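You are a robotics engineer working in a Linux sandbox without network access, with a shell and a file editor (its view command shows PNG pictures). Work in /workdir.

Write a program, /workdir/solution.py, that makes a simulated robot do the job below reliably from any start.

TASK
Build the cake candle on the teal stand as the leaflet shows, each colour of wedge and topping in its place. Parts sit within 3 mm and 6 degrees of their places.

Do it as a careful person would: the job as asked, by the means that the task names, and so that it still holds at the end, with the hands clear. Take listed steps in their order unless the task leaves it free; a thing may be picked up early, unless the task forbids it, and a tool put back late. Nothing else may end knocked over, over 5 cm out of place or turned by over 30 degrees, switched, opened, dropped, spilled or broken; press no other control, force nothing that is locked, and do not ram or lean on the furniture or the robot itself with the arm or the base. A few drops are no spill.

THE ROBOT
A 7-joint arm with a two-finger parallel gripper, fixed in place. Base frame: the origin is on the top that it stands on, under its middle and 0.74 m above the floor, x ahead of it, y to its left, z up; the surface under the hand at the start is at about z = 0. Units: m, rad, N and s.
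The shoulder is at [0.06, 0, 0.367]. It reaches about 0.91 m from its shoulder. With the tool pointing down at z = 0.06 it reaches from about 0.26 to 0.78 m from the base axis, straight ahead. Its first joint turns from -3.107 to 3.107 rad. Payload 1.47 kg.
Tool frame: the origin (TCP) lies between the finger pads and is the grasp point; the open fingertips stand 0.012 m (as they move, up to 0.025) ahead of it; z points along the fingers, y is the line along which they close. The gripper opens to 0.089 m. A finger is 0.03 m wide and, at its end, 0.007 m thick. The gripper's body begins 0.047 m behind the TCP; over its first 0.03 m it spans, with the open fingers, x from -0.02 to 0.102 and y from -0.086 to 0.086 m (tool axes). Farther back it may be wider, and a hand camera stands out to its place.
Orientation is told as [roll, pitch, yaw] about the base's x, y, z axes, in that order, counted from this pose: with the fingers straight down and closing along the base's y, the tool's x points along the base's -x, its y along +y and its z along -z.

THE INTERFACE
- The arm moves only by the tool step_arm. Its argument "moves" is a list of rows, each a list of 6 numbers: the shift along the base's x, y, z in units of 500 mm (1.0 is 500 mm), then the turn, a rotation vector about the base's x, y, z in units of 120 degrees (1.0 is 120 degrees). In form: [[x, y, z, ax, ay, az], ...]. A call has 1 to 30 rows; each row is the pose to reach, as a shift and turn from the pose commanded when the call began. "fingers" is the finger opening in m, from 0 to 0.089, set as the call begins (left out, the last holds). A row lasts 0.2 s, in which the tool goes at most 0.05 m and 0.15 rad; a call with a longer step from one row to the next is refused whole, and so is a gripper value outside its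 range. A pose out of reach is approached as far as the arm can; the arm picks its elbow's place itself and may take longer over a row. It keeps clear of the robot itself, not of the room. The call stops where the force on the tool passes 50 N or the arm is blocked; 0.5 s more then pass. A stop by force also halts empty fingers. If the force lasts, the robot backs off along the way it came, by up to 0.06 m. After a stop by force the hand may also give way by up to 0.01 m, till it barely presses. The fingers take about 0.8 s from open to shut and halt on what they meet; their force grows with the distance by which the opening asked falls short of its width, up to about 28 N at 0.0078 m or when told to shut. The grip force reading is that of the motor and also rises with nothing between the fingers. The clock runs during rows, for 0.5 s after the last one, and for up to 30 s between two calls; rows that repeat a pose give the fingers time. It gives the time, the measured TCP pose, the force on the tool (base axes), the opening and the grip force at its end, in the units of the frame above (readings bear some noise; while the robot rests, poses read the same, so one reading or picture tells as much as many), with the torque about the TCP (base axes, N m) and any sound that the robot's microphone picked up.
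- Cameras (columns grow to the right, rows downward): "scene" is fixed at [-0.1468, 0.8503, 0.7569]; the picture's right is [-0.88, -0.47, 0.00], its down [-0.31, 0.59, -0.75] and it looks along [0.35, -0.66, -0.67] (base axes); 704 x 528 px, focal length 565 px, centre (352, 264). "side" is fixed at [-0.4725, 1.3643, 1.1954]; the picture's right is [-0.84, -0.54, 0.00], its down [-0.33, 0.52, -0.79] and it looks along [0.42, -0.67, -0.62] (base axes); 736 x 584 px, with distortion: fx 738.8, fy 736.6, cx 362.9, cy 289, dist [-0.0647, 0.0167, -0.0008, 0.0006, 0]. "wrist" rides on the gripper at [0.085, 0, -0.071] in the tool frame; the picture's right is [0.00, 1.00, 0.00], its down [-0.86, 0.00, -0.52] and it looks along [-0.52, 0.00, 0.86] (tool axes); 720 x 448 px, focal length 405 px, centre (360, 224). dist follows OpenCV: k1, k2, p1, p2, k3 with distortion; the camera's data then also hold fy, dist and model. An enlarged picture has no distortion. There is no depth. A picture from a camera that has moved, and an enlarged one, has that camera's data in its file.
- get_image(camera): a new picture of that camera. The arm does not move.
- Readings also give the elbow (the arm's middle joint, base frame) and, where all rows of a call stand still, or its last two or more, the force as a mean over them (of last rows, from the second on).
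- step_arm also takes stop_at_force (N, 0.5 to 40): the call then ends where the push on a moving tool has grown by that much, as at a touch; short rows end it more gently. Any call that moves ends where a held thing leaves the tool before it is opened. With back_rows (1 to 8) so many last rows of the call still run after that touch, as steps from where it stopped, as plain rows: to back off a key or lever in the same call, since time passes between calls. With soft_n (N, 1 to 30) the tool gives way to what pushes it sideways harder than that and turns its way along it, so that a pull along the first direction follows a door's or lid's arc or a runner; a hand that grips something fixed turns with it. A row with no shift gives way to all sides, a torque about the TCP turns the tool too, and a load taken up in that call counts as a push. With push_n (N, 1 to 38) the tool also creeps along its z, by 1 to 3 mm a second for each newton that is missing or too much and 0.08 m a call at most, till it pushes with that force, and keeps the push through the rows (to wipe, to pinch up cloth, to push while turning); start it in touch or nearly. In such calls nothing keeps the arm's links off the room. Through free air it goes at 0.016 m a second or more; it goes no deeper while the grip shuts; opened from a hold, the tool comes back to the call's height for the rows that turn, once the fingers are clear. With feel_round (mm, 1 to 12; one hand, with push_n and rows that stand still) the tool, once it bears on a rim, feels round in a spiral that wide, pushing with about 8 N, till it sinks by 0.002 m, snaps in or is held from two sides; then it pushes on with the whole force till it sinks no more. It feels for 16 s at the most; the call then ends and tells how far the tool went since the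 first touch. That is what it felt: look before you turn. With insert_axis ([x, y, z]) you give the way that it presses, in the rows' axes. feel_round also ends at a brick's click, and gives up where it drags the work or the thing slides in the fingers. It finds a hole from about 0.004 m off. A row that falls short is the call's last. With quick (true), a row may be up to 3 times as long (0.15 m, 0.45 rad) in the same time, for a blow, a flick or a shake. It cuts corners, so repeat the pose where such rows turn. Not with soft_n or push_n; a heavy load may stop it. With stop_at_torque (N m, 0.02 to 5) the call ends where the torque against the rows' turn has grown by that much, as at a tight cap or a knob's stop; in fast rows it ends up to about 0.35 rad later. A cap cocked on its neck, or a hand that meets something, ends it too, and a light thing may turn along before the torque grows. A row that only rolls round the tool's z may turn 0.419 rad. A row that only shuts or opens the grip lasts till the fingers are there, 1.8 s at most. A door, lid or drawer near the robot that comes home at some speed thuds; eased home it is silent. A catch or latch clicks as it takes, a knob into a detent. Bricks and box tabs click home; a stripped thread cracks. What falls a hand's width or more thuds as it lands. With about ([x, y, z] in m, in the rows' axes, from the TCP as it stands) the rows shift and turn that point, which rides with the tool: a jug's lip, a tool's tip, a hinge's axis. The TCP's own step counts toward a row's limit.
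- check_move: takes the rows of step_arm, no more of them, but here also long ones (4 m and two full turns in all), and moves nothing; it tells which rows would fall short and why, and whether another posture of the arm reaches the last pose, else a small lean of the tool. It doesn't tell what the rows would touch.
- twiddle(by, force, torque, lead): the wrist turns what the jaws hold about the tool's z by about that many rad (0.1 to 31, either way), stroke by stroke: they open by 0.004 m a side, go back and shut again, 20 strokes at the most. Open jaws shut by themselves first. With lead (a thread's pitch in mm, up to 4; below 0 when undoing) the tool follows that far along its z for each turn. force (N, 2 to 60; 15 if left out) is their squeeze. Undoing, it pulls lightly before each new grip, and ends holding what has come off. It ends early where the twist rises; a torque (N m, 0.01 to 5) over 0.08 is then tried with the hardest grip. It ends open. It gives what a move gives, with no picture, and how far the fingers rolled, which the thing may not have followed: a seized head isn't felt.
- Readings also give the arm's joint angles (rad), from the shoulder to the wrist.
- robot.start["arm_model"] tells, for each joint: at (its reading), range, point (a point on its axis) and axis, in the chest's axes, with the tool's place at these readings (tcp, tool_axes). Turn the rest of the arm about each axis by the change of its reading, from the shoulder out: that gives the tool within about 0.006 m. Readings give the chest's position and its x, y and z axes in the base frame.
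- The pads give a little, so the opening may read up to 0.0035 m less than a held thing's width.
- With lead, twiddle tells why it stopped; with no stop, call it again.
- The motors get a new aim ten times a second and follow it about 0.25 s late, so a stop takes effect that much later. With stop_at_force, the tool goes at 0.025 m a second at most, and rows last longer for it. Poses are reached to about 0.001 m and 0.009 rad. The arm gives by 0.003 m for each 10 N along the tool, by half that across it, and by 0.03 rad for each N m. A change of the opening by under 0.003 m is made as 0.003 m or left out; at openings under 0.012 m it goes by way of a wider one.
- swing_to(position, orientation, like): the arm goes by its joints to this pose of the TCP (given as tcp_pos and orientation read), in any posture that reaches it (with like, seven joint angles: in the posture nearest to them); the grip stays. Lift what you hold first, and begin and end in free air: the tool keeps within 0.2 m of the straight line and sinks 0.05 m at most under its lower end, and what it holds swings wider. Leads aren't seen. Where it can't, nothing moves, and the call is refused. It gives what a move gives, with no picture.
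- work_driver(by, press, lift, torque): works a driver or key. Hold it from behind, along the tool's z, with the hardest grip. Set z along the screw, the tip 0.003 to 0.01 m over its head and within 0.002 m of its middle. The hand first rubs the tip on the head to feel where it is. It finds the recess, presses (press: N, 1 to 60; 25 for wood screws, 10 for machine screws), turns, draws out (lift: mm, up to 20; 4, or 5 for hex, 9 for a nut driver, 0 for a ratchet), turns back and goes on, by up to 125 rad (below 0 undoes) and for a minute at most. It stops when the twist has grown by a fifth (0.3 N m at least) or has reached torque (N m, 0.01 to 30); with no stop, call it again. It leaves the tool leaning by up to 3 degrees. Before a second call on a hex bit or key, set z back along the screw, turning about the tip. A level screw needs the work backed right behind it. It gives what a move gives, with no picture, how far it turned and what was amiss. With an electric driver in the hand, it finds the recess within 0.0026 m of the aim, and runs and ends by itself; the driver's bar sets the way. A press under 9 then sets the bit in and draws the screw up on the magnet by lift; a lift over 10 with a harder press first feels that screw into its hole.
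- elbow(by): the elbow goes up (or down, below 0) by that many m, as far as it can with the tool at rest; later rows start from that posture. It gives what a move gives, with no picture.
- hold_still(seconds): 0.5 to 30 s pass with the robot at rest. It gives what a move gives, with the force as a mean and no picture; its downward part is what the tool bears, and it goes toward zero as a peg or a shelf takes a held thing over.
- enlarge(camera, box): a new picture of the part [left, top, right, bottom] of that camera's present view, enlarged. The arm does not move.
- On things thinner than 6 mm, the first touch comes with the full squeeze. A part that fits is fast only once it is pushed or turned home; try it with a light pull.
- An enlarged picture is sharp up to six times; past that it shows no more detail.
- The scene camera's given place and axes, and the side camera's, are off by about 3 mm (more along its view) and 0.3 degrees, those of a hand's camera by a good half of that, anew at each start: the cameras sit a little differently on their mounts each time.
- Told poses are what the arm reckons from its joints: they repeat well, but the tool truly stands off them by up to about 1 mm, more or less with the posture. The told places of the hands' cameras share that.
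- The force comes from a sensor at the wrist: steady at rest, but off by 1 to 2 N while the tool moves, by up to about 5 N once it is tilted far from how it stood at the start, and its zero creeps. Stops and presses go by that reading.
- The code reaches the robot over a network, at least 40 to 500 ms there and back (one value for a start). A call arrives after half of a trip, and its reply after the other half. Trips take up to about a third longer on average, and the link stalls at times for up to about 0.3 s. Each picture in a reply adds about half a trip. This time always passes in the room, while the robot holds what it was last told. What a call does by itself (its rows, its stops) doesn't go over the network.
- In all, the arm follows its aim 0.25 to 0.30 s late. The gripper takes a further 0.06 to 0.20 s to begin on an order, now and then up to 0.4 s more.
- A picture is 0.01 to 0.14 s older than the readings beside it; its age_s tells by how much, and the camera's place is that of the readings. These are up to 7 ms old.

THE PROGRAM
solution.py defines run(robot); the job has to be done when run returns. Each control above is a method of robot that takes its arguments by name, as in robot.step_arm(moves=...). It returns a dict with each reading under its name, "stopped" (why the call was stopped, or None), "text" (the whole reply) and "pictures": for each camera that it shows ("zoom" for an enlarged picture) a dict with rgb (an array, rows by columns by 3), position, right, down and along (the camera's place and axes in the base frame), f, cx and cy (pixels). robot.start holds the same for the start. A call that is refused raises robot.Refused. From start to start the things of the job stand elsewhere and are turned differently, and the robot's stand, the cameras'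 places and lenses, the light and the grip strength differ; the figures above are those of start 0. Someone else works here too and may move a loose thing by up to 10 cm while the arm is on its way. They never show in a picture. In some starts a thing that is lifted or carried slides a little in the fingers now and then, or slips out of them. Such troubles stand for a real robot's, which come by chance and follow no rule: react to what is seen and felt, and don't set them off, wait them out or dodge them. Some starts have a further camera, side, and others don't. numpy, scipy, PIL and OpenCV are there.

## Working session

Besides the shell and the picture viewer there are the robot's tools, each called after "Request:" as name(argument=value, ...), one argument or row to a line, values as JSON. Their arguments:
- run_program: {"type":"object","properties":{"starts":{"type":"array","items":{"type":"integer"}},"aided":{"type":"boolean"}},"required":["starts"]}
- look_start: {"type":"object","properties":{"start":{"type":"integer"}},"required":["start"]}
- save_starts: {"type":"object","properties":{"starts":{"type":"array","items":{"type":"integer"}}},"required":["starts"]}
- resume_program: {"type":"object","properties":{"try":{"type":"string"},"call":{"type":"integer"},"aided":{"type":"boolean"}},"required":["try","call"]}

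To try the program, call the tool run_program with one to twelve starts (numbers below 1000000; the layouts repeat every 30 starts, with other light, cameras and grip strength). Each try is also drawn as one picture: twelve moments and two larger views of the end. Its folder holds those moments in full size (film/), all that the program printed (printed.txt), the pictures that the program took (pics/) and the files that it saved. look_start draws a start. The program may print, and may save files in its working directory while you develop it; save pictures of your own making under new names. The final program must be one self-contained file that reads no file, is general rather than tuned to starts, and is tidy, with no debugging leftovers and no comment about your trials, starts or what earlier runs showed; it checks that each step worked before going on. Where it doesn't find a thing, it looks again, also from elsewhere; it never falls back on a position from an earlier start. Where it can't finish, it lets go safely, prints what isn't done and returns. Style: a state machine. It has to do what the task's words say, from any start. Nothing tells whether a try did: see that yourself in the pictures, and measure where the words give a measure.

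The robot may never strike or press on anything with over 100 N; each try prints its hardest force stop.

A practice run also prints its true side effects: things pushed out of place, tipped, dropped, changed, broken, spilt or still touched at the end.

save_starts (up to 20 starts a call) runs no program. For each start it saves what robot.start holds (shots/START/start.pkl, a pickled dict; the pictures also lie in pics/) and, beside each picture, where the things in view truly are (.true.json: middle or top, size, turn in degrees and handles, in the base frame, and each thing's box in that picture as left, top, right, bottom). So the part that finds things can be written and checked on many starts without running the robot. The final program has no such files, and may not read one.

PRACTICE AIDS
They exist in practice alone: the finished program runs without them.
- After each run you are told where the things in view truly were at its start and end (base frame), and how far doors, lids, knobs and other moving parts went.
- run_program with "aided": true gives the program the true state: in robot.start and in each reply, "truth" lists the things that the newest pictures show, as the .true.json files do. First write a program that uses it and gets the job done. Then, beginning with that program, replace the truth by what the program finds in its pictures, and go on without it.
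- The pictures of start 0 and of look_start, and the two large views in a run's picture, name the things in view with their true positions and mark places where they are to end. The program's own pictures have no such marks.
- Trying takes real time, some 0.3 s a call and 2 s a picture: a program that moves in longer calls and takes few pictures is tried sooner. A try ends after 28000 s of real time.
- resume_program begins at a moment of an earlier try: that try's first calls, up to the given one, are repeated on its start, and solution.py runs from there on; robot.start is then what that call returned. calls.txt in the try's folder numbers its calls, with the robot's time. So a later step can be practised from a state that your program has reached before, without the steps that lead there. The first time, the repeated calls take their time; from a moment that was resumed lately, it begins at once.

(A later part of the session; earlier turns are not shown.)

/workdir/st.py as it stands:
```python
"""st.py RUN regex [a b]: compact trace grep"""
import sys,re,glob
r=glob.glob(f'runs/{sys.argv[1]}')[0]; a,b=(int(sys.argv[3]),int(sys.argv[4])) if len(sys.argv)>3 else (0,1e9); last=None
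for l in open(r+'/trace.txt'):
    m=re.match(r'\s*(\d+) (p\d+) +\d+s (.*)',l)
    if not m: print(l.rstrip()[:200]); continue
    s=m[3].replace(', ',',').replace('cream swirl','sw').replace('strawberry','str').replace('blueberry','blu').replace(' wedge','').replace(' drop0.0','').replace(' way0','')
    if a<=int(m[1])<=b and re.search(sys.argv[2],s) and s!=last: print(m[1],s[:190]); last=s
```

Request:
run_program(
  starts=[288,318,348,378,246,247,248,249,250,251,253,254],
  aided=true,
)

```text
start 288: the program ran to its end; ended at 978 s after 457 calls; force stops 0; side effects: none; picture: runs/025_start288/film.png
truly, at the start (base frame, m): pink wax cake wedge middle [0.439, -0.333, 0.024], turned -61.0 degrees; wax strawberry middle [0.656, -0.397, 0.018], turned -9.0 degrees; brown wax cake wedge middle [0.354, -0.09, 0.024], turned -76.0 degrees; wax cream swirl middle [0.43, 0.064, 0.017], turned -12.0 degrees; yellow wax cake wedge middle [0.323, -0.337, 0.024], turned 36.0 degrees; wax blueberry middle [0.57, -0.177, 0.009], turned -51.0 degrees; pink wax cake wedge middle [0.697, -0.3, 0.024], turned -144.0 degrees; wax strawberry middle [0.616, -0.344, 0.018], turned -143.0 degrees; brown wax cake wedge middle [0.257, 0.048, 0.024], turned 116.0 degrees; wax cream swirl middle [0.526, -0.319, 0.017], turned -138.0 degrees; yellow wax cake wedge middle [0.87, -0.22, 0.024], turned 88.0 degrees; wax blueberry middle [0.566, -0.27, 0.013], turned -3.0 degrees; cream centre candle middle [0.332, 0.149, 0.045], turned -139.0 degrees; purple wax flower middle [0.375, -0.243, 0.007], turned -163.0 degrees; green dinner candle middle [0.236, 0.16, 0.067], turned -45.0 degrees; leaflet middle [0.718, 0.025, 0.133], turned -48.0 degrees
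truly, at the end (base frame, m): pink wax cake wedge middle [0.522, -0.144, 0.054], turned 45.0 degrees; wax strawberry middle [0.452, -0.212, 0.079], turned 141.0 degrees; brown wax cake wedge middle [0.477, -0.132, 0.054], turned 105.0 degrees; wax cream swirl middle [0.476, -0.125, 0.078], turned -116.0 degrees; yellow wax cake wedge middle [0.533, -0.188, 0.054], turned -15.0 degrees; wax blueberry middle [0.539, -0.189, 0.074], turned -30.0 degrees; pink wax cake wedge middle [0.456, -0.208, 0.054], turned -135.0 degrees; wax strawberry middle [0.526, -0.139, 0.079], turned -8.0 degrees; brown wax cake wedge middle [0.5, -0.221, 0.054], turned -75.0 degrees; wax cream swirl middle [0.502, -0.227, 0.078], turned -168.0 degrees; yellow wax cake wedge middle [0.444, -0.165, 0.054], turned 165.0 degrees; wax blueberry middle [0.439, -0.164, 0.074], turned 62.0 degrees; cream centre candle middle [0.489, -0.177, 0.075], turned 26.0 degrees; purple wax flower middle [0.489, -0.176, 0.105], turned -46.0 degrees; teal cake stand middle [0.488, -0.177, 0.018], turned -45.0 degrees; topping rack middle [0.728, -0.219, 0.009], turned -45.0 degrees
The pink wedge slipped out of the fingers.
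The brown wedge slipped out of the fingers.
The cake is built.

start 318: the program ran to its end; ended at 849 s after 384 calls; force stops 0; side effects: none; picture: runs/025_start318/film.png
truly, at the start (base frame, m): pink wax cake wedge middle [0.439, -0.333, 0.024], turned -61.0 degrees; wax strawberry middle [0.656, -0.397, 0.018], turned -9.0 degrees; brown wax cake wedge middle [0.354, -0.09, 0.024], turned -76.0 degrees; wax cream swirl middle [0.43, 0.064, 0.017], turned -12.0 degrees; yellow wax cake wedge middle [0.323, -0.337, 0.024], turned 36.0 degrees; wax blueberry middle [0.57, -0.177, 0.009], turned -51.0 degrees; pink wax cake wedge middle [0.697, -0.3, 0.024], turned -144.0 degrees; wax strawberry middle [0.616, -0.344, 0.018], turned -143.0 degrees; brown wax cake wedge middle [0.257, 0.048, 0.024], turned 116.0 degrees; wax cream swirl middle [0.526, -0.319, 0.017], turned -138.0 degrees; yellow wax cake wedge middle [0.87, -0.22, 0.024], turned 88.0 degrees; wax blueberry middle [0.566, -0.27, 0.013], turned -3.0 degrees; cream centre candle middle [0.332, 0.149, 0.045], turned -139.0 degrees; purple wax flower middle [0.375, -0.243, 0.007], turned -163.0 degrees; green dinner candle middle [0.236, 0.16, 0.067], turned -45.0 degrees; red dinner candle middle [0.196, 0.199, 0.047], turned -45.0 degrees
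truly, at the end (base frame, m): pink wax cake wedge middle [0.521, -0.143, 0.054], turned 45.0 degrees; wax strawberry middle [0.525, -0.139, 0.079], turned -129.0 degrees; brown wax cake wedge middle [0.476, -0.132, 0.054], turned 104.0 degrees; wax cream swirl middle [0.474, -0.127, 0.078], turned 1.0 degrees; yellow wax cake wedge middle [0.534, -0.189, 0.054], turned -15.0 degrees; wax blueberry middle [0.539, -0.191, 0.074], turned -32.0 degrees; pink wax cake wedge middle [0.455, -0.209, 0.054], turned -135.0 degrees; wax strawberry middle [0.451, -0.213, 0.079], turned -9.0 degrees; brown wax cake wedge middle [0.499, -0.221, 0.054], turned -75.0 degrees; wax cream swirl middle [0.501, -0.226, 0.078], turned -135.0 degrees; yellow wax cake wedge middle [0.444, -0.164, 0.054], turned 165.0 degrees; wax blueberry middle [0.438, -0.162, 0.074], turned -108.0 degrees; cream centre candle middle [0.488, -0.177, 0.075], turned -49.0 degrees; purple wax flower middle [0.488, -0.177, 0.105], turned -165.0 degrees; teal cake stand middle [0.488, -0.177, 0.018], turned -45.0 degrees; leaflet middle [0.718, 0.025, 0.133], turned -48.0 degrees
The cake is built.

start 348: the program ran to its end; ended at 3899 s after 1867 calls; force stops 1, the hardest at 50 N; side effects: cr block was pushed out of place; picture: runs/025_start348/film.png
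truly, at the start (base frame, m): pink wax cake wedge middle [0.439, -0.333, 0.024], turned -61.0 degrees; wax strawberry middle [0.656, -0.397, 0.018], turned -9.0 degrees; brown wax cake wedge middle [0.354, -0.09, 0.024], turned -76.0 degrees; wax cream swirl middle [0.43, 0.064, 0.017], turned -12.0 degrees; yellow wax cake wedge middle [0.323, -0.337, 0.024], turned 36.0 degrees; wax blueberry middle [0.57, -0.177, 0.009], turned -51.0 degrees; pink wax cake wedge middle [0.697, -0.3, 0.024], turned -144.0 degrees; wax strawberry middle [0.616, -0.344, 0.018], turned -143.0 degrees; brown wax cake wedge middle [0.257, 0.048, 0.024], turned 116.0 degrees; wax cream swirl middle [0.526, -0.32, 0.017], turned -138.0 degrees; yellow wax cake wedge middle [0.87, -0.22, 0.024], turned 88.0 degrees; wax blueberry middle [0.566, -0.27, 0.013], turned -3.0 degrees; cream centre candle middle [0.332, 0.149, 0.045], turned -139.0 degrees; purple wax flower middle [0.375, -0.243, 0.007], turned -163.0 degrees; teal cake stand middle [0.488, -0.177, 0.018], turned -45.0 degrees; topping rack middle [0.728, -0.219, 0.009], turned -45.0 degrees
truly, at the end (base frame, m): pink wax cake wedge middle [0.521, -0.144, 0.054], turned 45.0 degrees; wax strawberry middle [0.452, -0.214, 0.079], turned 125.0 degrees; brown wax cake wedge middle [0.476, -0.133, 0.054], turned 105.0 degrees; wax cream swirl middle [0.503, -0.228, 0.078], turned 1.0 degrees; yellow wax cake wedge middle [0.532, -0.188, 0.054], turned -15.0 degrees; wax blueberry middle [0.539, -0.19, 0.074], turned -38.0 degrees; pink wax cake wedge middle [0.456, -0.21, 0.054], turned -135.0 degrees; wax strawberry middle [0.526, -0.14, 0.079], turned 67.0 degrees; brown wax cake wedge middle [0.501, -0.222, 0.054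], turned -75.0 degrees; wax cream swirl middle [0.476, -0.127, 0.078], turned 117.0 degrees; yellow wax cake wedge middle [0.444, -0.165, 0.054], turned 165.0 degrees; wax blueberry middle [0.439, -0.164, 0.074], turned -108.0 degrees; cream centre candle middle [0.489, -0.177, 0.075], turned 56.0 degrees; purple wax flower middle [0.489, -0.176, 0.105], turned 74.0 degrees; teal cake stand middle [0.488, -0.177, 0.018], turned -45.0 degrees; topping rack middle [0.728, -0.219, 0.009], turned -45.0 degrees
The cake is built.

start 378: the program ran to its end; ended at 1117 s after 522 calls; force stops 0; side effects: none; picture: runs/025_start378/film.png
truly, at the start (base frame, m): pink wax cake wedge middle [0.439, -0.333, 0.024], turned -61.0 degrees; wax strawberry middle [0.656, -0.397, 0.018], turned -9.0 degrees; brown wax cake wedge middle [0.354, -0.09, 0.024], turned -76.0 degrees; wax cream swirl middle [0.43, 0.064, 0.017], turned -12.0 degrees; yellow wax cake wedge middle [0.323, -0.337, 0.024], turned 36.0 degrees; wax blueberry middle [0.57, -0.177, 0.009], turned -51.0 degrees; pink wax cake wedge middle [0.697, -0.3, 0.024], turned -144.0 degrees; wax strawberry middle [0.616, -0.344, 0.018], turned -143.0 degrees; brown wax cake wedge middle [0.257, 0.048, 0.024], turned 116.0 degrees; wax cream swirl middle [0.526, -0.319, 0.017], turned -138.0 degrees; yellow wax cake wedge middle [0.87, -0.22, 0.024], turned 88.0 degrees; wax blueberry middle [0.566, -0.27, 0.013], turned -3.0 degrees; cream centre candle middle [0.332, 0.149, 0.045], turned -139.0 degrees; purple wax flower middle [0.375, -0.243, 0.007], turned -163.0 degrees; teal cake stand middle [0.488, -0.177, 0.018], turned -45.0 degrees
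truly, at the end (base frame, m): pink wax cake wedge middle [0.455, -0.21, 0.054], turned -135.0 degrees; wax strawberry middle [0.451, -0.215, 0.079], turned 113.0 degrees; brown wax cake wedge middle [0.476, -0.132, 0.054], turned 105.0 degrees; wax cream swirl middle [0.475, -0.126, 0.078], turned 3.0 degrees; yellow wax cake wedge middle [0.534, -0.188, 0.054], turned -15.0 degrees; wax blueberry middle [0.54, -0.189, 0.074], turned -38.0 degrees; pink wax cake wedge middle [0.521, -0.143, 0.054], turned 45.0 degrees; wax strawberry middle [0.525, -0.14, 0.079], turned 64.0 degrees; brown wax cake wedge middle [0.5, -0.221, 0.054], turned -75.0 degrees; wax cream swirl middle [0.502, -0.226, 0.078], turned -76.0 degrees; yellow wax cake wedge middle [0.444, -0.165, 0.054], turned 165.0 degrees; wax blueberry middle [0.439, -0.164, 0.074], turned -1.0 degrees; cream centre candle middle [0.488, -0.177, 0.075], turned 86.0 degrees; purple wax flower middle [0.489, -0.178, 0.105], turned -105.0 degrees; teal cake stand middle [0.488, -0.177, 0.018], turned -45.0 degrees; leaflet middle [0.718, 0.025, 0.133], turned -48.0 degrees
The cake is built.

start 246: the program ran to its end; ended at 715 s after 331 calls; force stops 0; side effects: none; picture: runs/025_start246/film.png
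truly, at the start (base frame, m): pink wax cake wedge middle [0.102, 0.776, 0.024], turned -30.0 degrees; wax strawberry middle [0.428, 0.192, 0.018], turned 166.0 degrees; brown wax cake wedge middle [0.152, 0.273, 0.024], turned 58.0 degrees; wax cream swirl middle [0.475, 0.178, 0.017], turned -111.0 degrees; yellow wax cake wedge middle [0.274, 0.592, 0.024], turned -86.0 degrees; wax blueberry middle [0.367, 0.051, 0.013], turned -148.0 degrees; pink wax cake wedge middle [0.084, 0.401, 0.024], turned 121.0 degrees; wax strawberry middle [0.235, 0.256, 0.018], turned -18.0 degrees; brown wax cake wedge middle [0.25, 0.689, 0.024], turned -34.0 degrees; wax cream swirl middle [0.405, 0.095, 0.017], turned 71.0 degrees; yellow wax cake wedge middle [0.342, 0.492, 0.024], turned 1.0 degrees; wax blueberry middle [0.271, 0.267, 0.009], turned -93.0 degrees; cream centre candle middle [0.154, 0.592, 0.045], turned -143.0 degrees; purple wax flower middle [0.296, 0.156, 0.007], turned 87.0 degrees; teal cake stand middle [0.22, 0.43, 0.018], turned -90.0 degrees; leaflet middle [0.525, 0.444, 0.133], turned -91.0 degrees
truly, at the end (base frame, m): pink wax cake wedge middle [0.267, 0.43, 0.054], turned 0.0 degrees; wax strawberry middle [0.273, 0.43, 0.079], turned -119.0 degrees; brown wax cake wedge middle [0.243, 0.47, 0.054], turned 60.0 degrees; wax cream swirl middle [0.246, 0.475, 0.078], turned 71.0 degrees; yellow wax cake wedge middle [0.244, 0.39, 0.054], turned -60.0 degrees; wax blueberry middle [0.194, 0.475, 0.074], turned 61.0 degrees; pink wax cake wedge middle [0.174, 0.43, 0.054], turned 180.0 degrees; wax strawberry middle [0.167, 0.431, 0.079], turned 163.0 degrees; brown wax cake wedge middle [0.197, 0.39, 0.054], turned -120.0 degrees; wax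 cream swirl middle [0.194, 0.385, 0.078], turned 158.0 degrees; yellow wax cake wedge middle [0.197, 0.47, 0.054], turned 120.0 degrees; wax blueberry middle [0.247, 0.386, 0.074], turned 43.0 degrees; cream centre candle middle [0.221, 0.431, 0.075], turned -127.0 degrees; purple wax flower middle [0.22, 0.431, 0.105], turned 150.0 degrees; teal cake stand middle [0.22, 0.43, 0.018], turned -90.0 degrees; topping rack middle [0.353, 0.265, 0.009], turned -90.0 degrees
The cake is built.

start 247: the program ran to its end; ended at 806 s after 387 calls; force stops 0; side effects: none; picture: runs/025_start247/film.png
truly, at the start (base frame, m): pink wax cake wedge middle [0.688, 0.416, 0.024], turned -145.0 degrees; wax strawberry middle [0.221, -0.176, 0.018], turned 85.0 degrees; brown wax cake wedge middle [0.366, -0.017, 0.024], turned -62.0 degrees; wax cream swirl middle [0.62, 0.073, 0.017], turned 180.0 degrees; yellow wax cake wedge middle [0.311, 0.199, 0.024], turned -157.0 degrees; wax blueberry middle [0.246, -0.267, 0.013], turned 17.0 degrees; pink wax cake wedge middle [0.223, -0.032, 0.024], turned 65.0 degrees; wax strawberry middle [0.465, -0.098, 0.018], turned 48.0 degrees; brown wax cake wedge middle [0.331, 0.381, 0.024], turned 152.0 degrees; wax cream swirl middle [0.39, -0.203, 0.011], turned -122.0 degrees; yellow wax cake wedge middle [0.265, 0.057, 0.024], turned -117.0 degrees; wax blueberry middle [0.532, 0.246, 0.013], turned 98.0 degrees; cream centre candle middle [0.598, 0.234, 0.045], turned -58.0 degrees; purple wax flower middle [0.565, 0.019, 0.007], turned 44.0 degrees; teal cake stand middle [0.424, 0.113, 0.018], turned -135.0 degrees
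truly, at the end (base frame, m): pink wax cake wedge middle [0.392, 0.145, 0.054], turned 136.0 degrees; wax strawberry middle [0.388, 0.149, 0.079], turned -170.0 degrees; brown wax cake wedge middle [0.38, 0.101, 0.054], turned -165.0 degrees; wax cream swirl middle [0.474, 0.126, 0.078], turned 148.0 degrees; yellow wax cake wedge middle [0.436, 0.157, 0.054], turned 75.0 degrees; wax blueberry middle [0.438, 0.163, 0.074], turned 17.0 degrees; pink wax cake wedge middle [0.458, 0.08, 0.054], turned -45.0 degrees; wax strawberry middle [0.462, 0.076, 0.079], turned 17.0 degrees; brown wax cake wedge middle [0.469, 0.125, 0.054], turned 15.0 degrees; wax cream swirl middle [0.374, 0.1, 0.078], turned -94.0 degrees; yellow wax cake wedge middle [0.412, 0.068, 0.054], turned -105.0 degrees; wax blueberry middle [0.411, 0.062, 0.074], turned -57.0 degrees; cream centre candle middle [0.425, 0.113, 0.075], turned -13.0 degrees; purple wax flower middle [0.425, 0.112, 0.105], turned 167.0 degrees; teal cake stand middle [0.424, 0.113, 0.018], turned -135.0 degrees; topping rack middle [0.382, -0.127, 0.009], turned -135.0 degrees
The cake is built.

start 248: the program ran to its end; ended at 832 s after 354 calls; force stops 0; side effects: none; picture: runs/025_start248/film.png
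truly, at the start (base frame, m): pink wax cake wedge middle [0.732, 0.128, 0.024], turned -90.0 degrees; wax strawberry middle [0.528, -0.068, 0.018], turned -118.0 degrees; brown wax cake wedge middle [0.258, 0.077, 0.024], turned -85.0 degrees; wax cream swirl middle [0.576, -0.001, 0.017], turned 27.0 degrees; yellow wax cake wedge middle [0.486, 0.108, 0.024], turned 26.0 degrees; wax blueberry middle [0.198, -0.039, 0.013], turned -163.0 degrees; pink wax cake wedge middle [0.158, -0.292, 0.024], turned 56.0 degrees; wax strawberry middle [0.316, -0.174, 0.018], turned -114.0 degrees; brown wax cake wedge middle [0.318, 0.209, 0.024], turned 103.0 degrees; wax cream swirl middle [0.331, -0.373, 0.017], turned 143.0 degrees; yellow wax cake wedge middle [0.183, -0.207, 0.024], turned -129.0 degrees; wax blueberry middle [0.274, -0.052, 0.013], turned 23.0 degrees; cream centre candle middle [0.564, 0.159, 0.045], turned -156.0 degrees; purple wax flower middle [0.232, -0.13, 0.007], turned -36.0 degrees; green dinner candle middle [0.725, 0.259, 0.067], turned -135.0 degrees; teal cake stand middle [0.389, 0.007, 0.018], turned -135.0 degrees
truly, at the end (base frame, m): pink wax cake wedge middle [0.355, 0.041, 0.054], turned 135.0 degrees; wax strawberry middle [0.351, 0.045, 0.079], turned -73.0 degrees; brown wax cake wedge middle [0.434, 0.019, 0.054], turned 14.0 degrees; wax cream swirl middle [0.34, -0.007, 0.078], turned 42.0 degrees; yellow wax cake wedge middle [0.402, 0.052, 0.054], turned 75.0 degrees; wax blueberry middle [0.403, 0.057, 0.074], turned 15.0 degrees; pink wax cake wedge middle [0.421, -0.025, 0.054], turned -45.0 degrees; wax strawberry middle [0.425, -0.029, 0.079], turned -84.0 degrees; brown wax cake wedge middle [0.345, -0.005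, 0.054], turned -165.0 degrees; wax cream swirl middle [0.44, 0.021, 0.078], turned -102.0 degrees; yellow wax cake wedge middle [0.376, -0.038, 0.054], turned -106.0 degrees; wax blueberry middle [0.375, -0.044, 0.074], turned -68.0 degrees; cream centre candle middle [0.389, 0.007, 0.075], turned 24.0 degrees; purple wax flower middle [0.39, 0.006, 0.105], turned -76.0 degrees; teal cake stand middle [0.389, 0.007, 0.018], turned -135.0 degrees; topping rack middle [0.347, -0.233, 0.009], turned -135.0 degrees
The cake is built.

start 249: the program ran to its end; ended at 802 s after 381 calls; force stops 0; side effects: none; picture: runs/025_start249/film.png
truly, at the start (base frame, m): pink wax cake wedge middle [0.635, 0.083, 0.024], turned 46.0 degrees; wax strawberry middle [0.192, 0.008, 0.018], turned -35.0 degrees; brown wax cake wedge middle [0.308, 0.016, 0.024], turned 93.0 degrees; wax cream swirl middle [0.381, -0.11, 0.017], turned 120.0 degrees; yellow wax cake wedge middle [0.502, 0.269, 0.024], turned 158.0 degrees; wax blueberry middle [0.216, -0.217, 0.013], turned -156.0 degrees; pink wax cake wedge middle [0.449, -0.33, 0.024], turned 53.0 degrees; wax strawberry middle [0.263, -0.339, 0.018], turned -12.0 degrees; brown wax cake wedge middle [0.683, 0.188, 0.024], turned -101.0 degrees; wax cream swirl middle [0.405, -0.04, 0.017], turned 148.0 degrees; yellow wax cake wedge middle [0.381, 0.208, 0.024], turned -21.0 degrees; wax blueberry middle [0.338, -0.125, 0.013], turned -141.0 degrees; cream centre candle middle [0.609, 0.345, 0.045], turned 78.0 degrees; purple wax flower middle [0.276, 0.13, 0.007], turned 105.0 degrees; topping rack middle [0.417, -0.163, 0.009], turned -135.0 degrees; leaflet middle [0.685, -0.118, 0.133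], turned -135.0 degrees
truly, at the end (base frame, m): pink wax cake wedge middle [0.427, 0.111, 0.054], turned 136.0 degrees; wax strawberry middle [0.423, 0.115, 0.079], turned 116.0 degrees; brown wax cake wedge middle [0.503, 0.09, 0.054], turned 15.0 degrees; wax cream swirl middle [0.41, 0.063, 0.078], turned 108.0 degrees; yellow wax cake wedge middle [0.472, 0.123, 0.054], turned 77.0 degrees; wax blueberry middle [0.473, 0.128, 0.074], turned 85.0 degrees; pink wax cake wedge middle [0.493, 0.045, 0.054], turned -45.0 degrees; wax strawberry middle [0.497, 0.041, 0.079], turned -86.0 degrees; brown wax cake wedge middle [0.415, 0.065, 0.054], turned -165.0 degrees; wax cream swirl middle [0.509, 0.092, 0.078], turned 100.0 degrees; yellow wax cake wedge middle [0.448, 0.033, 0.054], turned -105.0 degrees; wax blueberry middle [0.446, 0.027, 0.074], turned -19.0 degrees; cream centre candle middle [0.459, 0.077, 0.075], turned -71.0 degrees; purple wax flower middle [0.46, 0.078, 0.105], turned 45.0 degrees; teal cake stand middle [0.46, 0.078, 0.018], turned -135.0 degrees; topping rack middle [0.417, -0.163, 0.009], turned -135.0 degrees
The cake is built.

start 250: the program ran to its end; ended at 740 s after 389 calls; force stops 0; side effects: none; picture: runs/025_start250/film.png
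truly, at the start (base frame, m): pink wax cake wedge middle [0.688, 0.369, 0.024], turned 35.0 degrees; wax strawberry middle [0.58, -0.001, 0.018], turned 87.0 degrees; brown wax cake wedge middle [0.347, -0.032, 0.024], turned -137.0 degrees; wax cream swirl middle [0.503, 0.23, 0.017], turned 132.0 degrees; yellow wax cake wedge middle [0.771, 0.093, 0.024], turned 144.0 degrees; wax blueberry middle [0.348, -0.118, 0.013], turned 170.0 degrees; pink wax cake wedge middle [0.327, 0.206, 0.024], turned -56.0 degrees; wax strawberry middle [0.4, -0.343, 0.018], turned 94.0 degrees; brown wax cake wedge middle [0.438, 0.292, 0.024], turned -28.0 degrees; wax cream swirl middle [0.281, -0.211, 0.017], turned 51.0 degrees; yellow wax cake wedge middle [0.243, -0.093, 0.024], turned 24.0 degrees; wax blueberry middle [0.363, -0.103, 0.009], turned 12.0 degrees; cream centre candle middle [0.569, 0.235, 0.045], turned 49.0 degrees; purple wax flower middle [0.234, -0.253, 0.007], turned 76.0 degrees; teal cake stand middle [0.46, 0.078, 0.018], turned -135.0 degrees; leaflet middle [0.61, -0.185, 0.133], turned -136.0 degrees
truly, at the end (base frame, m): pink wax cake wedge middle [0.427, 0.111, 0.054], turned 135.0 degrees; wax strawberry middle [0.422, 0.115, 0.079], turned 64.0 degrees; brown wax cake wedge middle [0.416, 0.066, 0.054], turned -165.0 degrees; wax cream swirl middle [0.411, 0.064, 0.078], turned -169.0 degrees; yellow wax cake wedge middle [0.448, 0.034, 0.054], turned -105.0 degrees; wax blueberry middle [0.473, 0.128, 0.074], turned -114.0 degrees; pink wax cake wedge middle [0.492, 0.045, 0.054], turned -45.0 degrees; wax strawberry middle [0.497, 0.041, 0.079], turned 138.0 degrees; brown wax cake wedge middle [0.504, 0.09, 0.054], turned 14.0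 degrees; wax cream swirl middle [0.51, 0.091, 0.078], turned -23.0 degrees; yellow wax cake wedge middle [0.471, 0.123, 0.054], turned 75.0 degrees; wax blueberry middle [0.446, 0.028, 0.074], turned 81.0 degrees; cream centre candle middle [0.46, 0.077, 0.075], turned -86.0 degrees; purple wax flower middle [0.46, 0.078, 0.105], turned 105.0 degrees; teal cake stand middle [0.46, 0.078, 0.018], turned -135.0 degrees; topping rack middle [0.417, -0.163, 0.009], turned -135.0 degrees
The cake is built.

start 251: the program ran to its end; ended at 758 s after 395 calls; force stops 0; side effects: none; picture: runs/025_start251/film.png
truly, at the start (base frame, m): pink wax cake wedge middle [0.585, 0.311, 0.024], turned -83.0 degrees; wax strawberry middle [0.305, 0.118, 0.018], turned 177.0 degrees; brown wax cake wedge middle [0.2, 0.093, 0.024], turned 90.0 degrees; wax cream swirl middle [0.355, -0.161, 0.017], turned -24.0 degrees; yellow wax cake wedge middle [0.427, 0.45, 0.024], turned 153.0 degrees; wax blueberry middle [0.186, -0.035, 0.013], turned 108.0 degrees; pink wax cake wedge middle [0.194, -0.134, 0.024], turned 156.0 degrees; wax strawberry middle [0.324, 0.192, 0.018], turned -9.0 degrees; brown wax cake wedge middle [0.774, 0.339, 0.024], turned -91.0 degrees; wax cream swirl middle [0.4, -0.127, 0.017], turned 45.0 degrees; yellow wax cake wedge middle [0.391, 0.107, 0.024], turned -144.0 degrees; wax blueberry middle [0.338, 0.314, 0.013], turned -40.0 degrees; cream centre candle middle [0.561, 0.523, 0.045], turned 119.0 degrees; purple wax flower middle [0.285, 0.039, 0.007], turned 99.0 degrees; teal cake stand middle [0.46, 0.219, 0.018], turned -135.0 degrees; topping rack middle [0.417, -0.021, 0.009], turned -135.0 degrees
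truly, at the end (base frame, m): pink wax cake wedge middle [0.493, 0.186, 0.054], turned -45.0 degrees; wax strawberry middle [0.423, 0.256, 0.079], turned 175.0 degrees; brown wax cake wedge middle [0.504, 0.231, 0.054], turned 14.0 degrees; wax cream swirl middle [0.51, 0.232, 0.078], turned 48.0 degrees; yellow wax cake wedge middle [0.448, 0.173, 0.054], turned -104.0 degrees; wax blueberry middle [0.475, 0.27, 0.074], turned -97.0 degrees; pink wax cake wedge middle [0.427, 0.253, 0.054], turned 134.0 degrees; wax strawberry middle [0.498, 0.181, 0.079], turned 171.0 degrees; brown wax cake wedge middle [0.415, 0.207, 0.054], turned -165.0 degrees; wax cream swirl middle [0.41, 0.205, 0.078], turned -58.0 degrees; yellow wax cake wedge middle [0.473, 0.264, 0.054], turned 75.0 degrees; wax blueberry middle [0.446, 0.168, 0.074], turned 109.0 degrees; cream centre candle middle [0.46, 0.219, 0.075], turned 119.0 degrees; purple wax flower middle [0.46, 0.22, 0.105], turned 166.0 degrees; teal cake stand middle [0.46, 0.219, 0.018], turned -135.0 degrees; topping rack middle [0.417, -0.021, 0.009], turned -135.0 degrees
The yellow wedge slipped out of the fingers.
The cake is built.

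start 253: the program ran to its end; ended at 690 s after 335 calls; force stops 0; side effects: none; picture: runs/025_start253/film.png
truly, at the start (base frame, m): pink wax cake wedge middle [-0.001, 0.579, 0.024], turned 6.0 degrees; wax strawberry middle [0.335, 0.009, 0.018], turned 137.0 degrees; brown wax cake wedge middle [0.166, 0.333, 0.024], turned 142.0 degrees; wax cream swirl middle [0.06, 0.515, 0.017], turned -106.0 degrees; yellow wax cake wedge middle [0.364, 0.528, 0.024], turned 66.0 degrees; wax blueberry middle [0.499, 0.162, 0.013], turned 24.0 degrees; pink wax cake wedge middle [0.041, 0.433, 0.024], turned -172.0 degrees; wax strawberry middle [0.186, 0.207, 0.018], turned 44.0 degrees; brown wax cake wedge middle [0.281, 0.73, 0.024], turned -174.0 degrees; wax cream swirl middle [0.241, 0.24, 0.017], turned 91.0 degrees; yellow wax cake wedge middle [0.269, 0.348, 0.024], turned 5.0 degrees; wax blueberry middle [0.1, 0.449, 0.013], turned 16.0 degrees; cream centre candle middle [0.232, 0.649, 0.045], turned -159.0 degrees; purple wax flower middle [0.285, 0.12, 0.007], turned -148.0 degrees; teal cake stand middle [0.22, 0.48, 0.018], turned -90.0 degrees
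truly, at the end (base frame, m): pink wax cake wedge middle [0.266, 0.48, 0.054], turned 0.0 degrees; wax strawberry middle [0.169, 0.48, 0.079], turned -13.0 degrees; brown wax cake wedge middle [0.243, 0.52, 0.054], turned 60.0 degrees; wax cream swirl middle [0.246, 0.525, 0.078], turned -34.0 degrees; yellow wax cake wedge middle [0.244, 0.439, 0.054], turned -60.0 degrees; wax blueberry middle [0.247, 0.434, 0.074], turned -142.0 degrees; pink wax cake wedge middle [0.174, 0.48, 0.054], turned -180.0 degrees; wax strawberry middle [0.272, 0.48, 0.079], turned 16.0 degrees; brown wax cake wedge middle [0.197, 0.44, 0.054], turned -120.0 degrees; wax cream swirl middle [0.195, 0.435, 0.078], turned 2.0 degrees; yellow wax cake wedge middle [0.197, 0.519, 0.054], turned 120.0 degrees; wax blueberry middle [0.193, 0.525, 0.074], turned 61.0 degrees; cream centre candle middle [0.22, 0.479, 0.075], turned -71.0 degrees; purple wax flower middle [0.219, 0.479, 0.105], turned -27.0 degrees; teal cake stand middle [0.22, 0.48, 0.018], turned -90.0 degrees; topping rack middle [0.36, 0.28, 0.009], turned -90.0 degrees
The cake is built.

start 254: the program ran to its end; ended at 894 s after 407 calls; force stops 0; side effects: none; picture: runs/025_start254/film.png
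truly, at the start (base frame, m): pink wax cake wedge middle [0.662, 0.02, 0.024], turned 84.0 degrees; wax strawberry middle [0.246, -0.42, 0.012], turned -58.0 degrees; brown wax cake wedge middle [0.483, -0.055, 0.024], turned 22.0 degrees; wax cream swirl middle [0.289, -0.298, 0.017], turned 35.0 degrees; yellow wax cake wedge middle [0.739, -0.456, 0.024], turned -155.0 degrees; wax blueberry middle [0.132, -0.553, 0.013], turned 107.0 degrees; pink wax cake wedge middle [0.134, -0.282, 0.024], turned 163.0 degrees; wax strawberry middle [0.371, -0.052, 0.018], turned -78.0 degrees; brown wax cake wedge middle [0.64, -0.157, 0.024], turned -104.0 degrees; wax cream swirl middle [0.146, -0.178, 0.017], turned -14.0 degrees; yellow wax cake wedge middle [0.256, -0.205, 0.024], turned 11.0 degrees; wax blueberry middle [0.413, -0.35, 0.013], turned 131.0 degrees; cream centre candle middle [0.559, -0.25, 0.045], turned 120.0 degrees; purple wax flower middle [0.186, -0.077, 0.007], turned -78.0 degrees
truly, at the end (base frame, m): pink wax cake wedge middle [0.429, -0.267, 0.054], turned -90.0 degrees; wax strawberry middle [0.429, -0.17, 0.079], turned 30.0 degrees; brown wax cake wedge middle [0.47, -0.244, 0.054], turned -30.0 degrees; wax cream swirl middle [0.475, -0.248, 0.078], turned -83.0 degrees; yellow wax cake wedge middle [0.39, -0.244, 0.054], turned -151.0 degrees; wax blueberry middle [0.476, -0.194, 0.074], turned 93.0 degrees; pink wax cake wedge middle [0.43, -0.175, 0.054], turned 90.0 degrees; wax strawberry middle [0.429, -0.273, 0.079], turned 162.0 degrees; brown wax cake wedge middle [0.39, -0.197, 0.054], turned 149.0 degrees; wax cream swirl middle [0.385, -0.194, 0.078], turned 102.0 degrees; yellow wax cake wedge middle [0.471, -0.198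, 0.054], turned 30.0 degrees; wax blueberry middle [0.384, -0.246, 0.074], turned 27.0 degrees; cream centre candle middle [0.428, -0.221, 0.075], turned 89.0 degrees; purple wax flower middle [0.429, -0.221, 0.105], turned -120.0 degrees; teal cake stand middle [0.43, -0.22, 0.018], turned -180.0 degrees; topping rack middle [0.227, -0.369, 0.009], turned -179.0 degrees
The cake is built.
```

```bash
cd /workdir; python3 score.py 025; for s in 288 318 348 378; do python3 st.py 025_start$s 'plan <yellow \[8|grip [0-9.]+ 5|STOPPED|TOUCH' | cut -c1-150 | head -8; echo; done; python3 tmp/resets.py 025
```

```text
025_start246 L6 OK (worst 1.4mm 0deg) | align1 inspe8 searc0 appro15 grip15 carry15 relea15 stop0 ref1  713s 135s
025_start247 L7 OK (worst 1.4mm 2deg) | align1 inspe10 searc0 appro17 grip17 carry19 relea17 stop0 ref1  804s 148s
025_start248 L8 OK (worst 1.9mm 1deg) | align1 inspe9 searc0 appro18 grip16 carry16 relea15 stop0 ref0  829s 144s
025_start249 L9 OK (worst 1.6mm 2deg) | align1 inspe11 searc1 appro17 grip16 carry19 relea15 stop0 ref0  800s 159s
025_start250 L10 OK (worst 1.3mm 1deg) | align1 inspe11 searc0 appro16 grip16 carry19 relea16 stop0 ref0  740s 145s
025_start251 L11 OK (worst 1.7mm 1deg) | align1 inspe11 searc1 appro16 grip16 carry22 relea15 stop1 ref0  757s 154s
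025_start253 L13 OK (worst 1.4mm 3deg) | align1 inspe13 searc1 appro15 grip14 carry14 relea14 stop0 ref0  689s 140s
025_start254 L14 OK (worst 2.2mm 1deg) | align1 inspe13 searc0 appro19 grip18 carry18 relea18 stop0 ref0  891s 151s
025_start288 L18 OK (worst 2.3mm 1deg) | align1 inspe18 searc2 appro19 grip19 carry24 relea17 stop2 ref1  977s 327s
025_start318 L18 OK (worst 1.6mm 1deg) | align1 inspe14 searc0 appro18 grip17 carry16 relea16 stop0 ref1  848s 291s
025_start348 L18 OK (worst 1.7mm 1deg) | align1 inspe48 searc56 appro109 grip65 carry115 relea64 stop1 ref1  3898s 1101s
025_start378 L18 OK (worst 2.3mm 1deg) | align1 inspe22 searc0 appro25 grip23 carry23 relea23 stop0 ref1  1116s 320s
36 STOPPED step_arm stopped in row 4: the held thing left the tool; the commanded pose is now the measured one
126 STOPPED swing_to the held thing left the tool; the commanded pose is now the measured one
149 plan <yellow [871,-219,24] t0 y88 ERR [1.4,1.2,-0.5] t0 dy-0.4> 10 None None
154 plan <yellow [871,-220,24] t0 y88 ERR [0.8,0.2,-0.5] t0 dy-0.2> 10 None None
157 plan <yellow [871,-219,24] t0 y88 ERR [0.7,0.7,-0.5] t0 dy-0.1> 10 None <cost13.8 w56 op63 place60 goal [324,-372,0] t0>
164 grip 58.40 55.77 [-0.1,-0.75,0.21]

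29 TOUCHED 6.34
69 plan <yellow [874,-220,24] t0 y88 ERR [3.6,-0.4,-0.5] t0 dy0.0> 4 None None
127 plan <yellow [870,-220,24] t0 y88 ERR [0.3,0.5,-0.5] t0 dy-0.2> 10 None None
132 plan <yellow [870,-221,24] t0 y88 ERR [0.2,-1.3,-0.5] t0 dy0.0> 10 None <cost10.9 w56 op63 place46 goal [408,-384,0] t0>
140 grip 58.80 55.77 [0.11,-0.69,1.81]

940 STOPPED swing_to the force on the tool passed its limit at 50 N (the readings are from after the stop); the commanded pose is now the measured one
980 TOUCHED 57.56
1538 plan <yellow [869,-223,24] t0 y88 ERR [-1.4,-2.6,-0.5] t0 dy-0.4> 10 None <cost15.4 w56 op63 place60 goal [336,-384,0] t0>
1547 grip 58.40 55.77 [0.28,-0.47,0.11]

58 plan <yellow [870,-221,24] t0 y88 ERR [0.1,-0.9,-0.5] t0 dy-0.1> 4 None None
116 plan <yellow [871,-221,24] t0 y88 ERR [0.7,-1.4,-0.5] t0 dy-0.2> 10 None None
121 plan <yellow [870,-221,24] t0 y88 ERR [0.1,-0.7,-0.5] t0 dy-0.1> 10 None <cost12.6 w56 op63 place46 goal [408,-384,0] t0>
129 grip 47.90 55.77 [-0.41,0.11,-1.19]

start246 
start247 
start248 
start249 1.6(1.3) 1.5(0.8)
start250 
start251 2.1(1.6) 1.0(1.6)
start253 
start254 
start288 
start318 
start348 
start378 
72 rms 1.19 max 2.2 [2.  2.1 2.2 2.2 2.2 2.2]
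72 rms 1.17 max 2.2 [2.  2.  2.2 2.2 2.2 2.2]
```

```bash
cd /workdir && python3 st.py 025_start348 'found|plan|grip|gone|moved|STOP|TOUCH|held|short|relocate' 0 130 | cut -c1-150 | head -64
```

```text
20 found <pink [696,-302,24] t0 y-142 ERR [-0.6,-1.8,-0.5] t0 dy2.1>
20 found <pink [440,-335,24] t0 y-61 ERR [0.6,-2.1,-0.5] t0 dy-0.3>
20 found <brown [259,46,24] t0 y116 ERR [1.8,-2.2,-0.5] t0 dy0.3>
20 found <brown [356,-93,24] t0 y-75 ERR [1.7,-2.6,-0.5] t0 dy0.9>
20 found <yellow [323,-338,24] t0 y35 ERR [0.3,-1.1,-0.5] t0 dy-0.7>
20 found <yellow [869,-223,24] t0 y88 ERR [-1.4,-2.6,-0.5] t0 dy-0.4>
20 found <candle [333,147,45] t0 y-0 ERR [1.2,-1.6,0.0] t0>
20 found <str [658,-399,18] t0 y0 ERR [1.5,-1.9,-0.5] t0>
20 found <str [617,-346,18] t0 y0 ERR [1.5,-2.1,-0.5] t0>
20 found <blu [567,-272,14] t0 y0 ERR [1.0,-1.9,0.7] t0>
20 found <blu [571,-177,13] t127 y18 ERR [0.7,-0.2,3.8] t82>
20 found <sw [432,63,16] t0 y-0 ERR [1.5,-1.4,-0.5] t0>
20 found <sw [527,-322,16] t0 y-0 ERR [1.2,-1.6,-0.5] t0>
20 found <flower [376,-246,6] t0 y18 ERR [0.6,-2.6,-0.5] t0 dy1.1>
25 plan <pink [696,-302,24] t0 y-142 ERR [-0.6,-1.8,-0.5] t0 dy2.1> 0 <cost0.2 w48 op64 place0 goal [456,-211,30] t0> None
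28 relocate 4 0.90 0.94 1 <pink [697,-301,24] t0 y-143 ERR [-0.2,-0.8,-0.5] t0 dy0.7>
32 grip 47.60 48.00 [-0.19,0.16,0.54]
36 held 0.59 <pink [456,-210,113] t0 y-135 ERR [0.1,-0.4,0.4] t0 dy-0.0> [-0.8,-0.26,-0.1] 0.31
39 short 0.10 [0.23,-0.07,0.1]
43 relocate 1 0.94 0.94 1 <pink [457,-210,54] t0 y-135 ERR [0.7,-0.3,-0.3] t0 dy0.1>
43 plan <brown [259,46,24] t0 y116 ERR [1.8,-2.2,-0.5] t0 dy0.3> 2 <cost2.6 w48 op64 place20 goal [501,-221,30] t0> None
46 relocate 4 0.83 0.94 1 <brown [257,47,24] t0 y116 ERR [0.5,-1.1,-0.5] t0 dy-0.1>
50 grip 47.60 48.00 [0.04,-0.91,-0.38]
53 held 0.46 <brown [503,-222,114] t0 y-75 ERR [1.9,-0.7,0.5] t0 dy0.2> [-1.75,0.04,-0.27] 0.31
56 short 0.46 [0.76,-0.16,0.46]
60 relocate 1 0.33 0.33 0.08 <brown [498,-225,52] t178 y-66 up[0.0,-0.0,-1.0] ERR [-1.4,-3.2,-2.3] t0 dy-0.4>
60 plan <brown [356,-93,24] t0 y-75 ERR [1.7,-2.6,-0.5] t0 dy0.9> 2 <cost1.1 w48 op64 place0 goal [501,-222,30] t0> None
63 relocate 4 0.78 0.94 1 <brown [355,-91,24] t0 y-75 ERR [0.6,-1.0,-0.5] t0 dy0.6>
67 grip 47.60 48.00 [0.17,0.12,-0.26]
71 held 0.62 <brown [501,-222,114] t0 y-75 ERR [0.0,-1.1,0.2] t0 dy-0.0> [0.12,0.26,-0.39] 0.23
73 short 46.98 [0.84,0.0,46.98]
76 held 0.62 <brown [500,-223,114] t0 y-75 ERR [0.5,-0.7,0.6] t0 dy0.3> [-0.07,-0.39,0.04] 0.25
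78 short 47.15 [-0.09,0.71,47.15]
81 held 0.63 <brown [500,-223,114] t0 y-75 ERR [0.4,-0.9,0.5] t0 dy0.3> [0.52,-0.13,0.01] 0.15
83 short 47.17 [0.53,-0.19,47.17]
86 held 0.63 <brown [501,-223,113] t0 y-75 ERR [0.6,-0.6,0.5] t0 dy0.2> [-0.36,0.32,-0.05] 0.06
88 short 47.17 [0.89,0.34,47.17]
91 held 0.60 <brown [500,-223,113] t0 y-75 ERR [0.5,-0.9,0.1] t0 dy0.2> [0.04,0.37,-0.17] 0.10
93 short 47.47 [0.21,0.06,47.47]
96 held 0.62 <brown [500,-223,114] t0 y-75 ERR [0.4,-0.7,1.0] t0 dy0.2> [0.14,-0.24,-0.24] 0.06
98 short 47.59 [0.78,0.23,47.59]
101 held 0.65 <brown [500,-222,114] t0 y-75 ERR [0.2,-1.3,0.9] t0 dy0.2> [-0.41,-0.04,0.18] 0.04
103 short 47.47 [0.86,0.22,47.47]
106 held 0.70 <brown [373,-479,84] t0 y-75 ERR [-0.3,-0.9,0.3] t0 dy0.2> [-0.03,0.1,0.19] 0.14
109 short 0.50 [-0.29,0.03,0.5]
112 relocate 1 0.92 0.92 1 <brown [372,-480,23] t0 y-75 ERR [-0.1,-1.2,-0.5] t0 dy0.1>
112 plan <brown [372,-480,23] t0 y-75 ERR [-0.1,-1.2,-0.5] t0 dy0.1> 2 <cost1.2 w48 op64 place0 goal [500,-223,30] t0> None
115 relocate 2 0.96 0.94 1 <brown [373,-480,23] t0 y-75 ERR [1.0,-0.6,-0.5] t0 dy0.0>
119 grip 47.60 48.00 [0.3,0.33,-0.06]
122 held 0.60 <brown [500,-222,114] t0 y-75 ERR [1.0,-0.2,0.8] t0 dy0.3> [-0.45,0.32,-0.05] 0.06
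124 short 46.82 [-0.55,0.37,46.82]
127 held 0.61 <brown [500,-223,114] t0 y-75 ERR [1.4,-0.6,-0.3] t0 dy0.3> [0.02,-0.21,-0.15] 0.12
129 short 47.32 [0.15,0.1,47.32]
```

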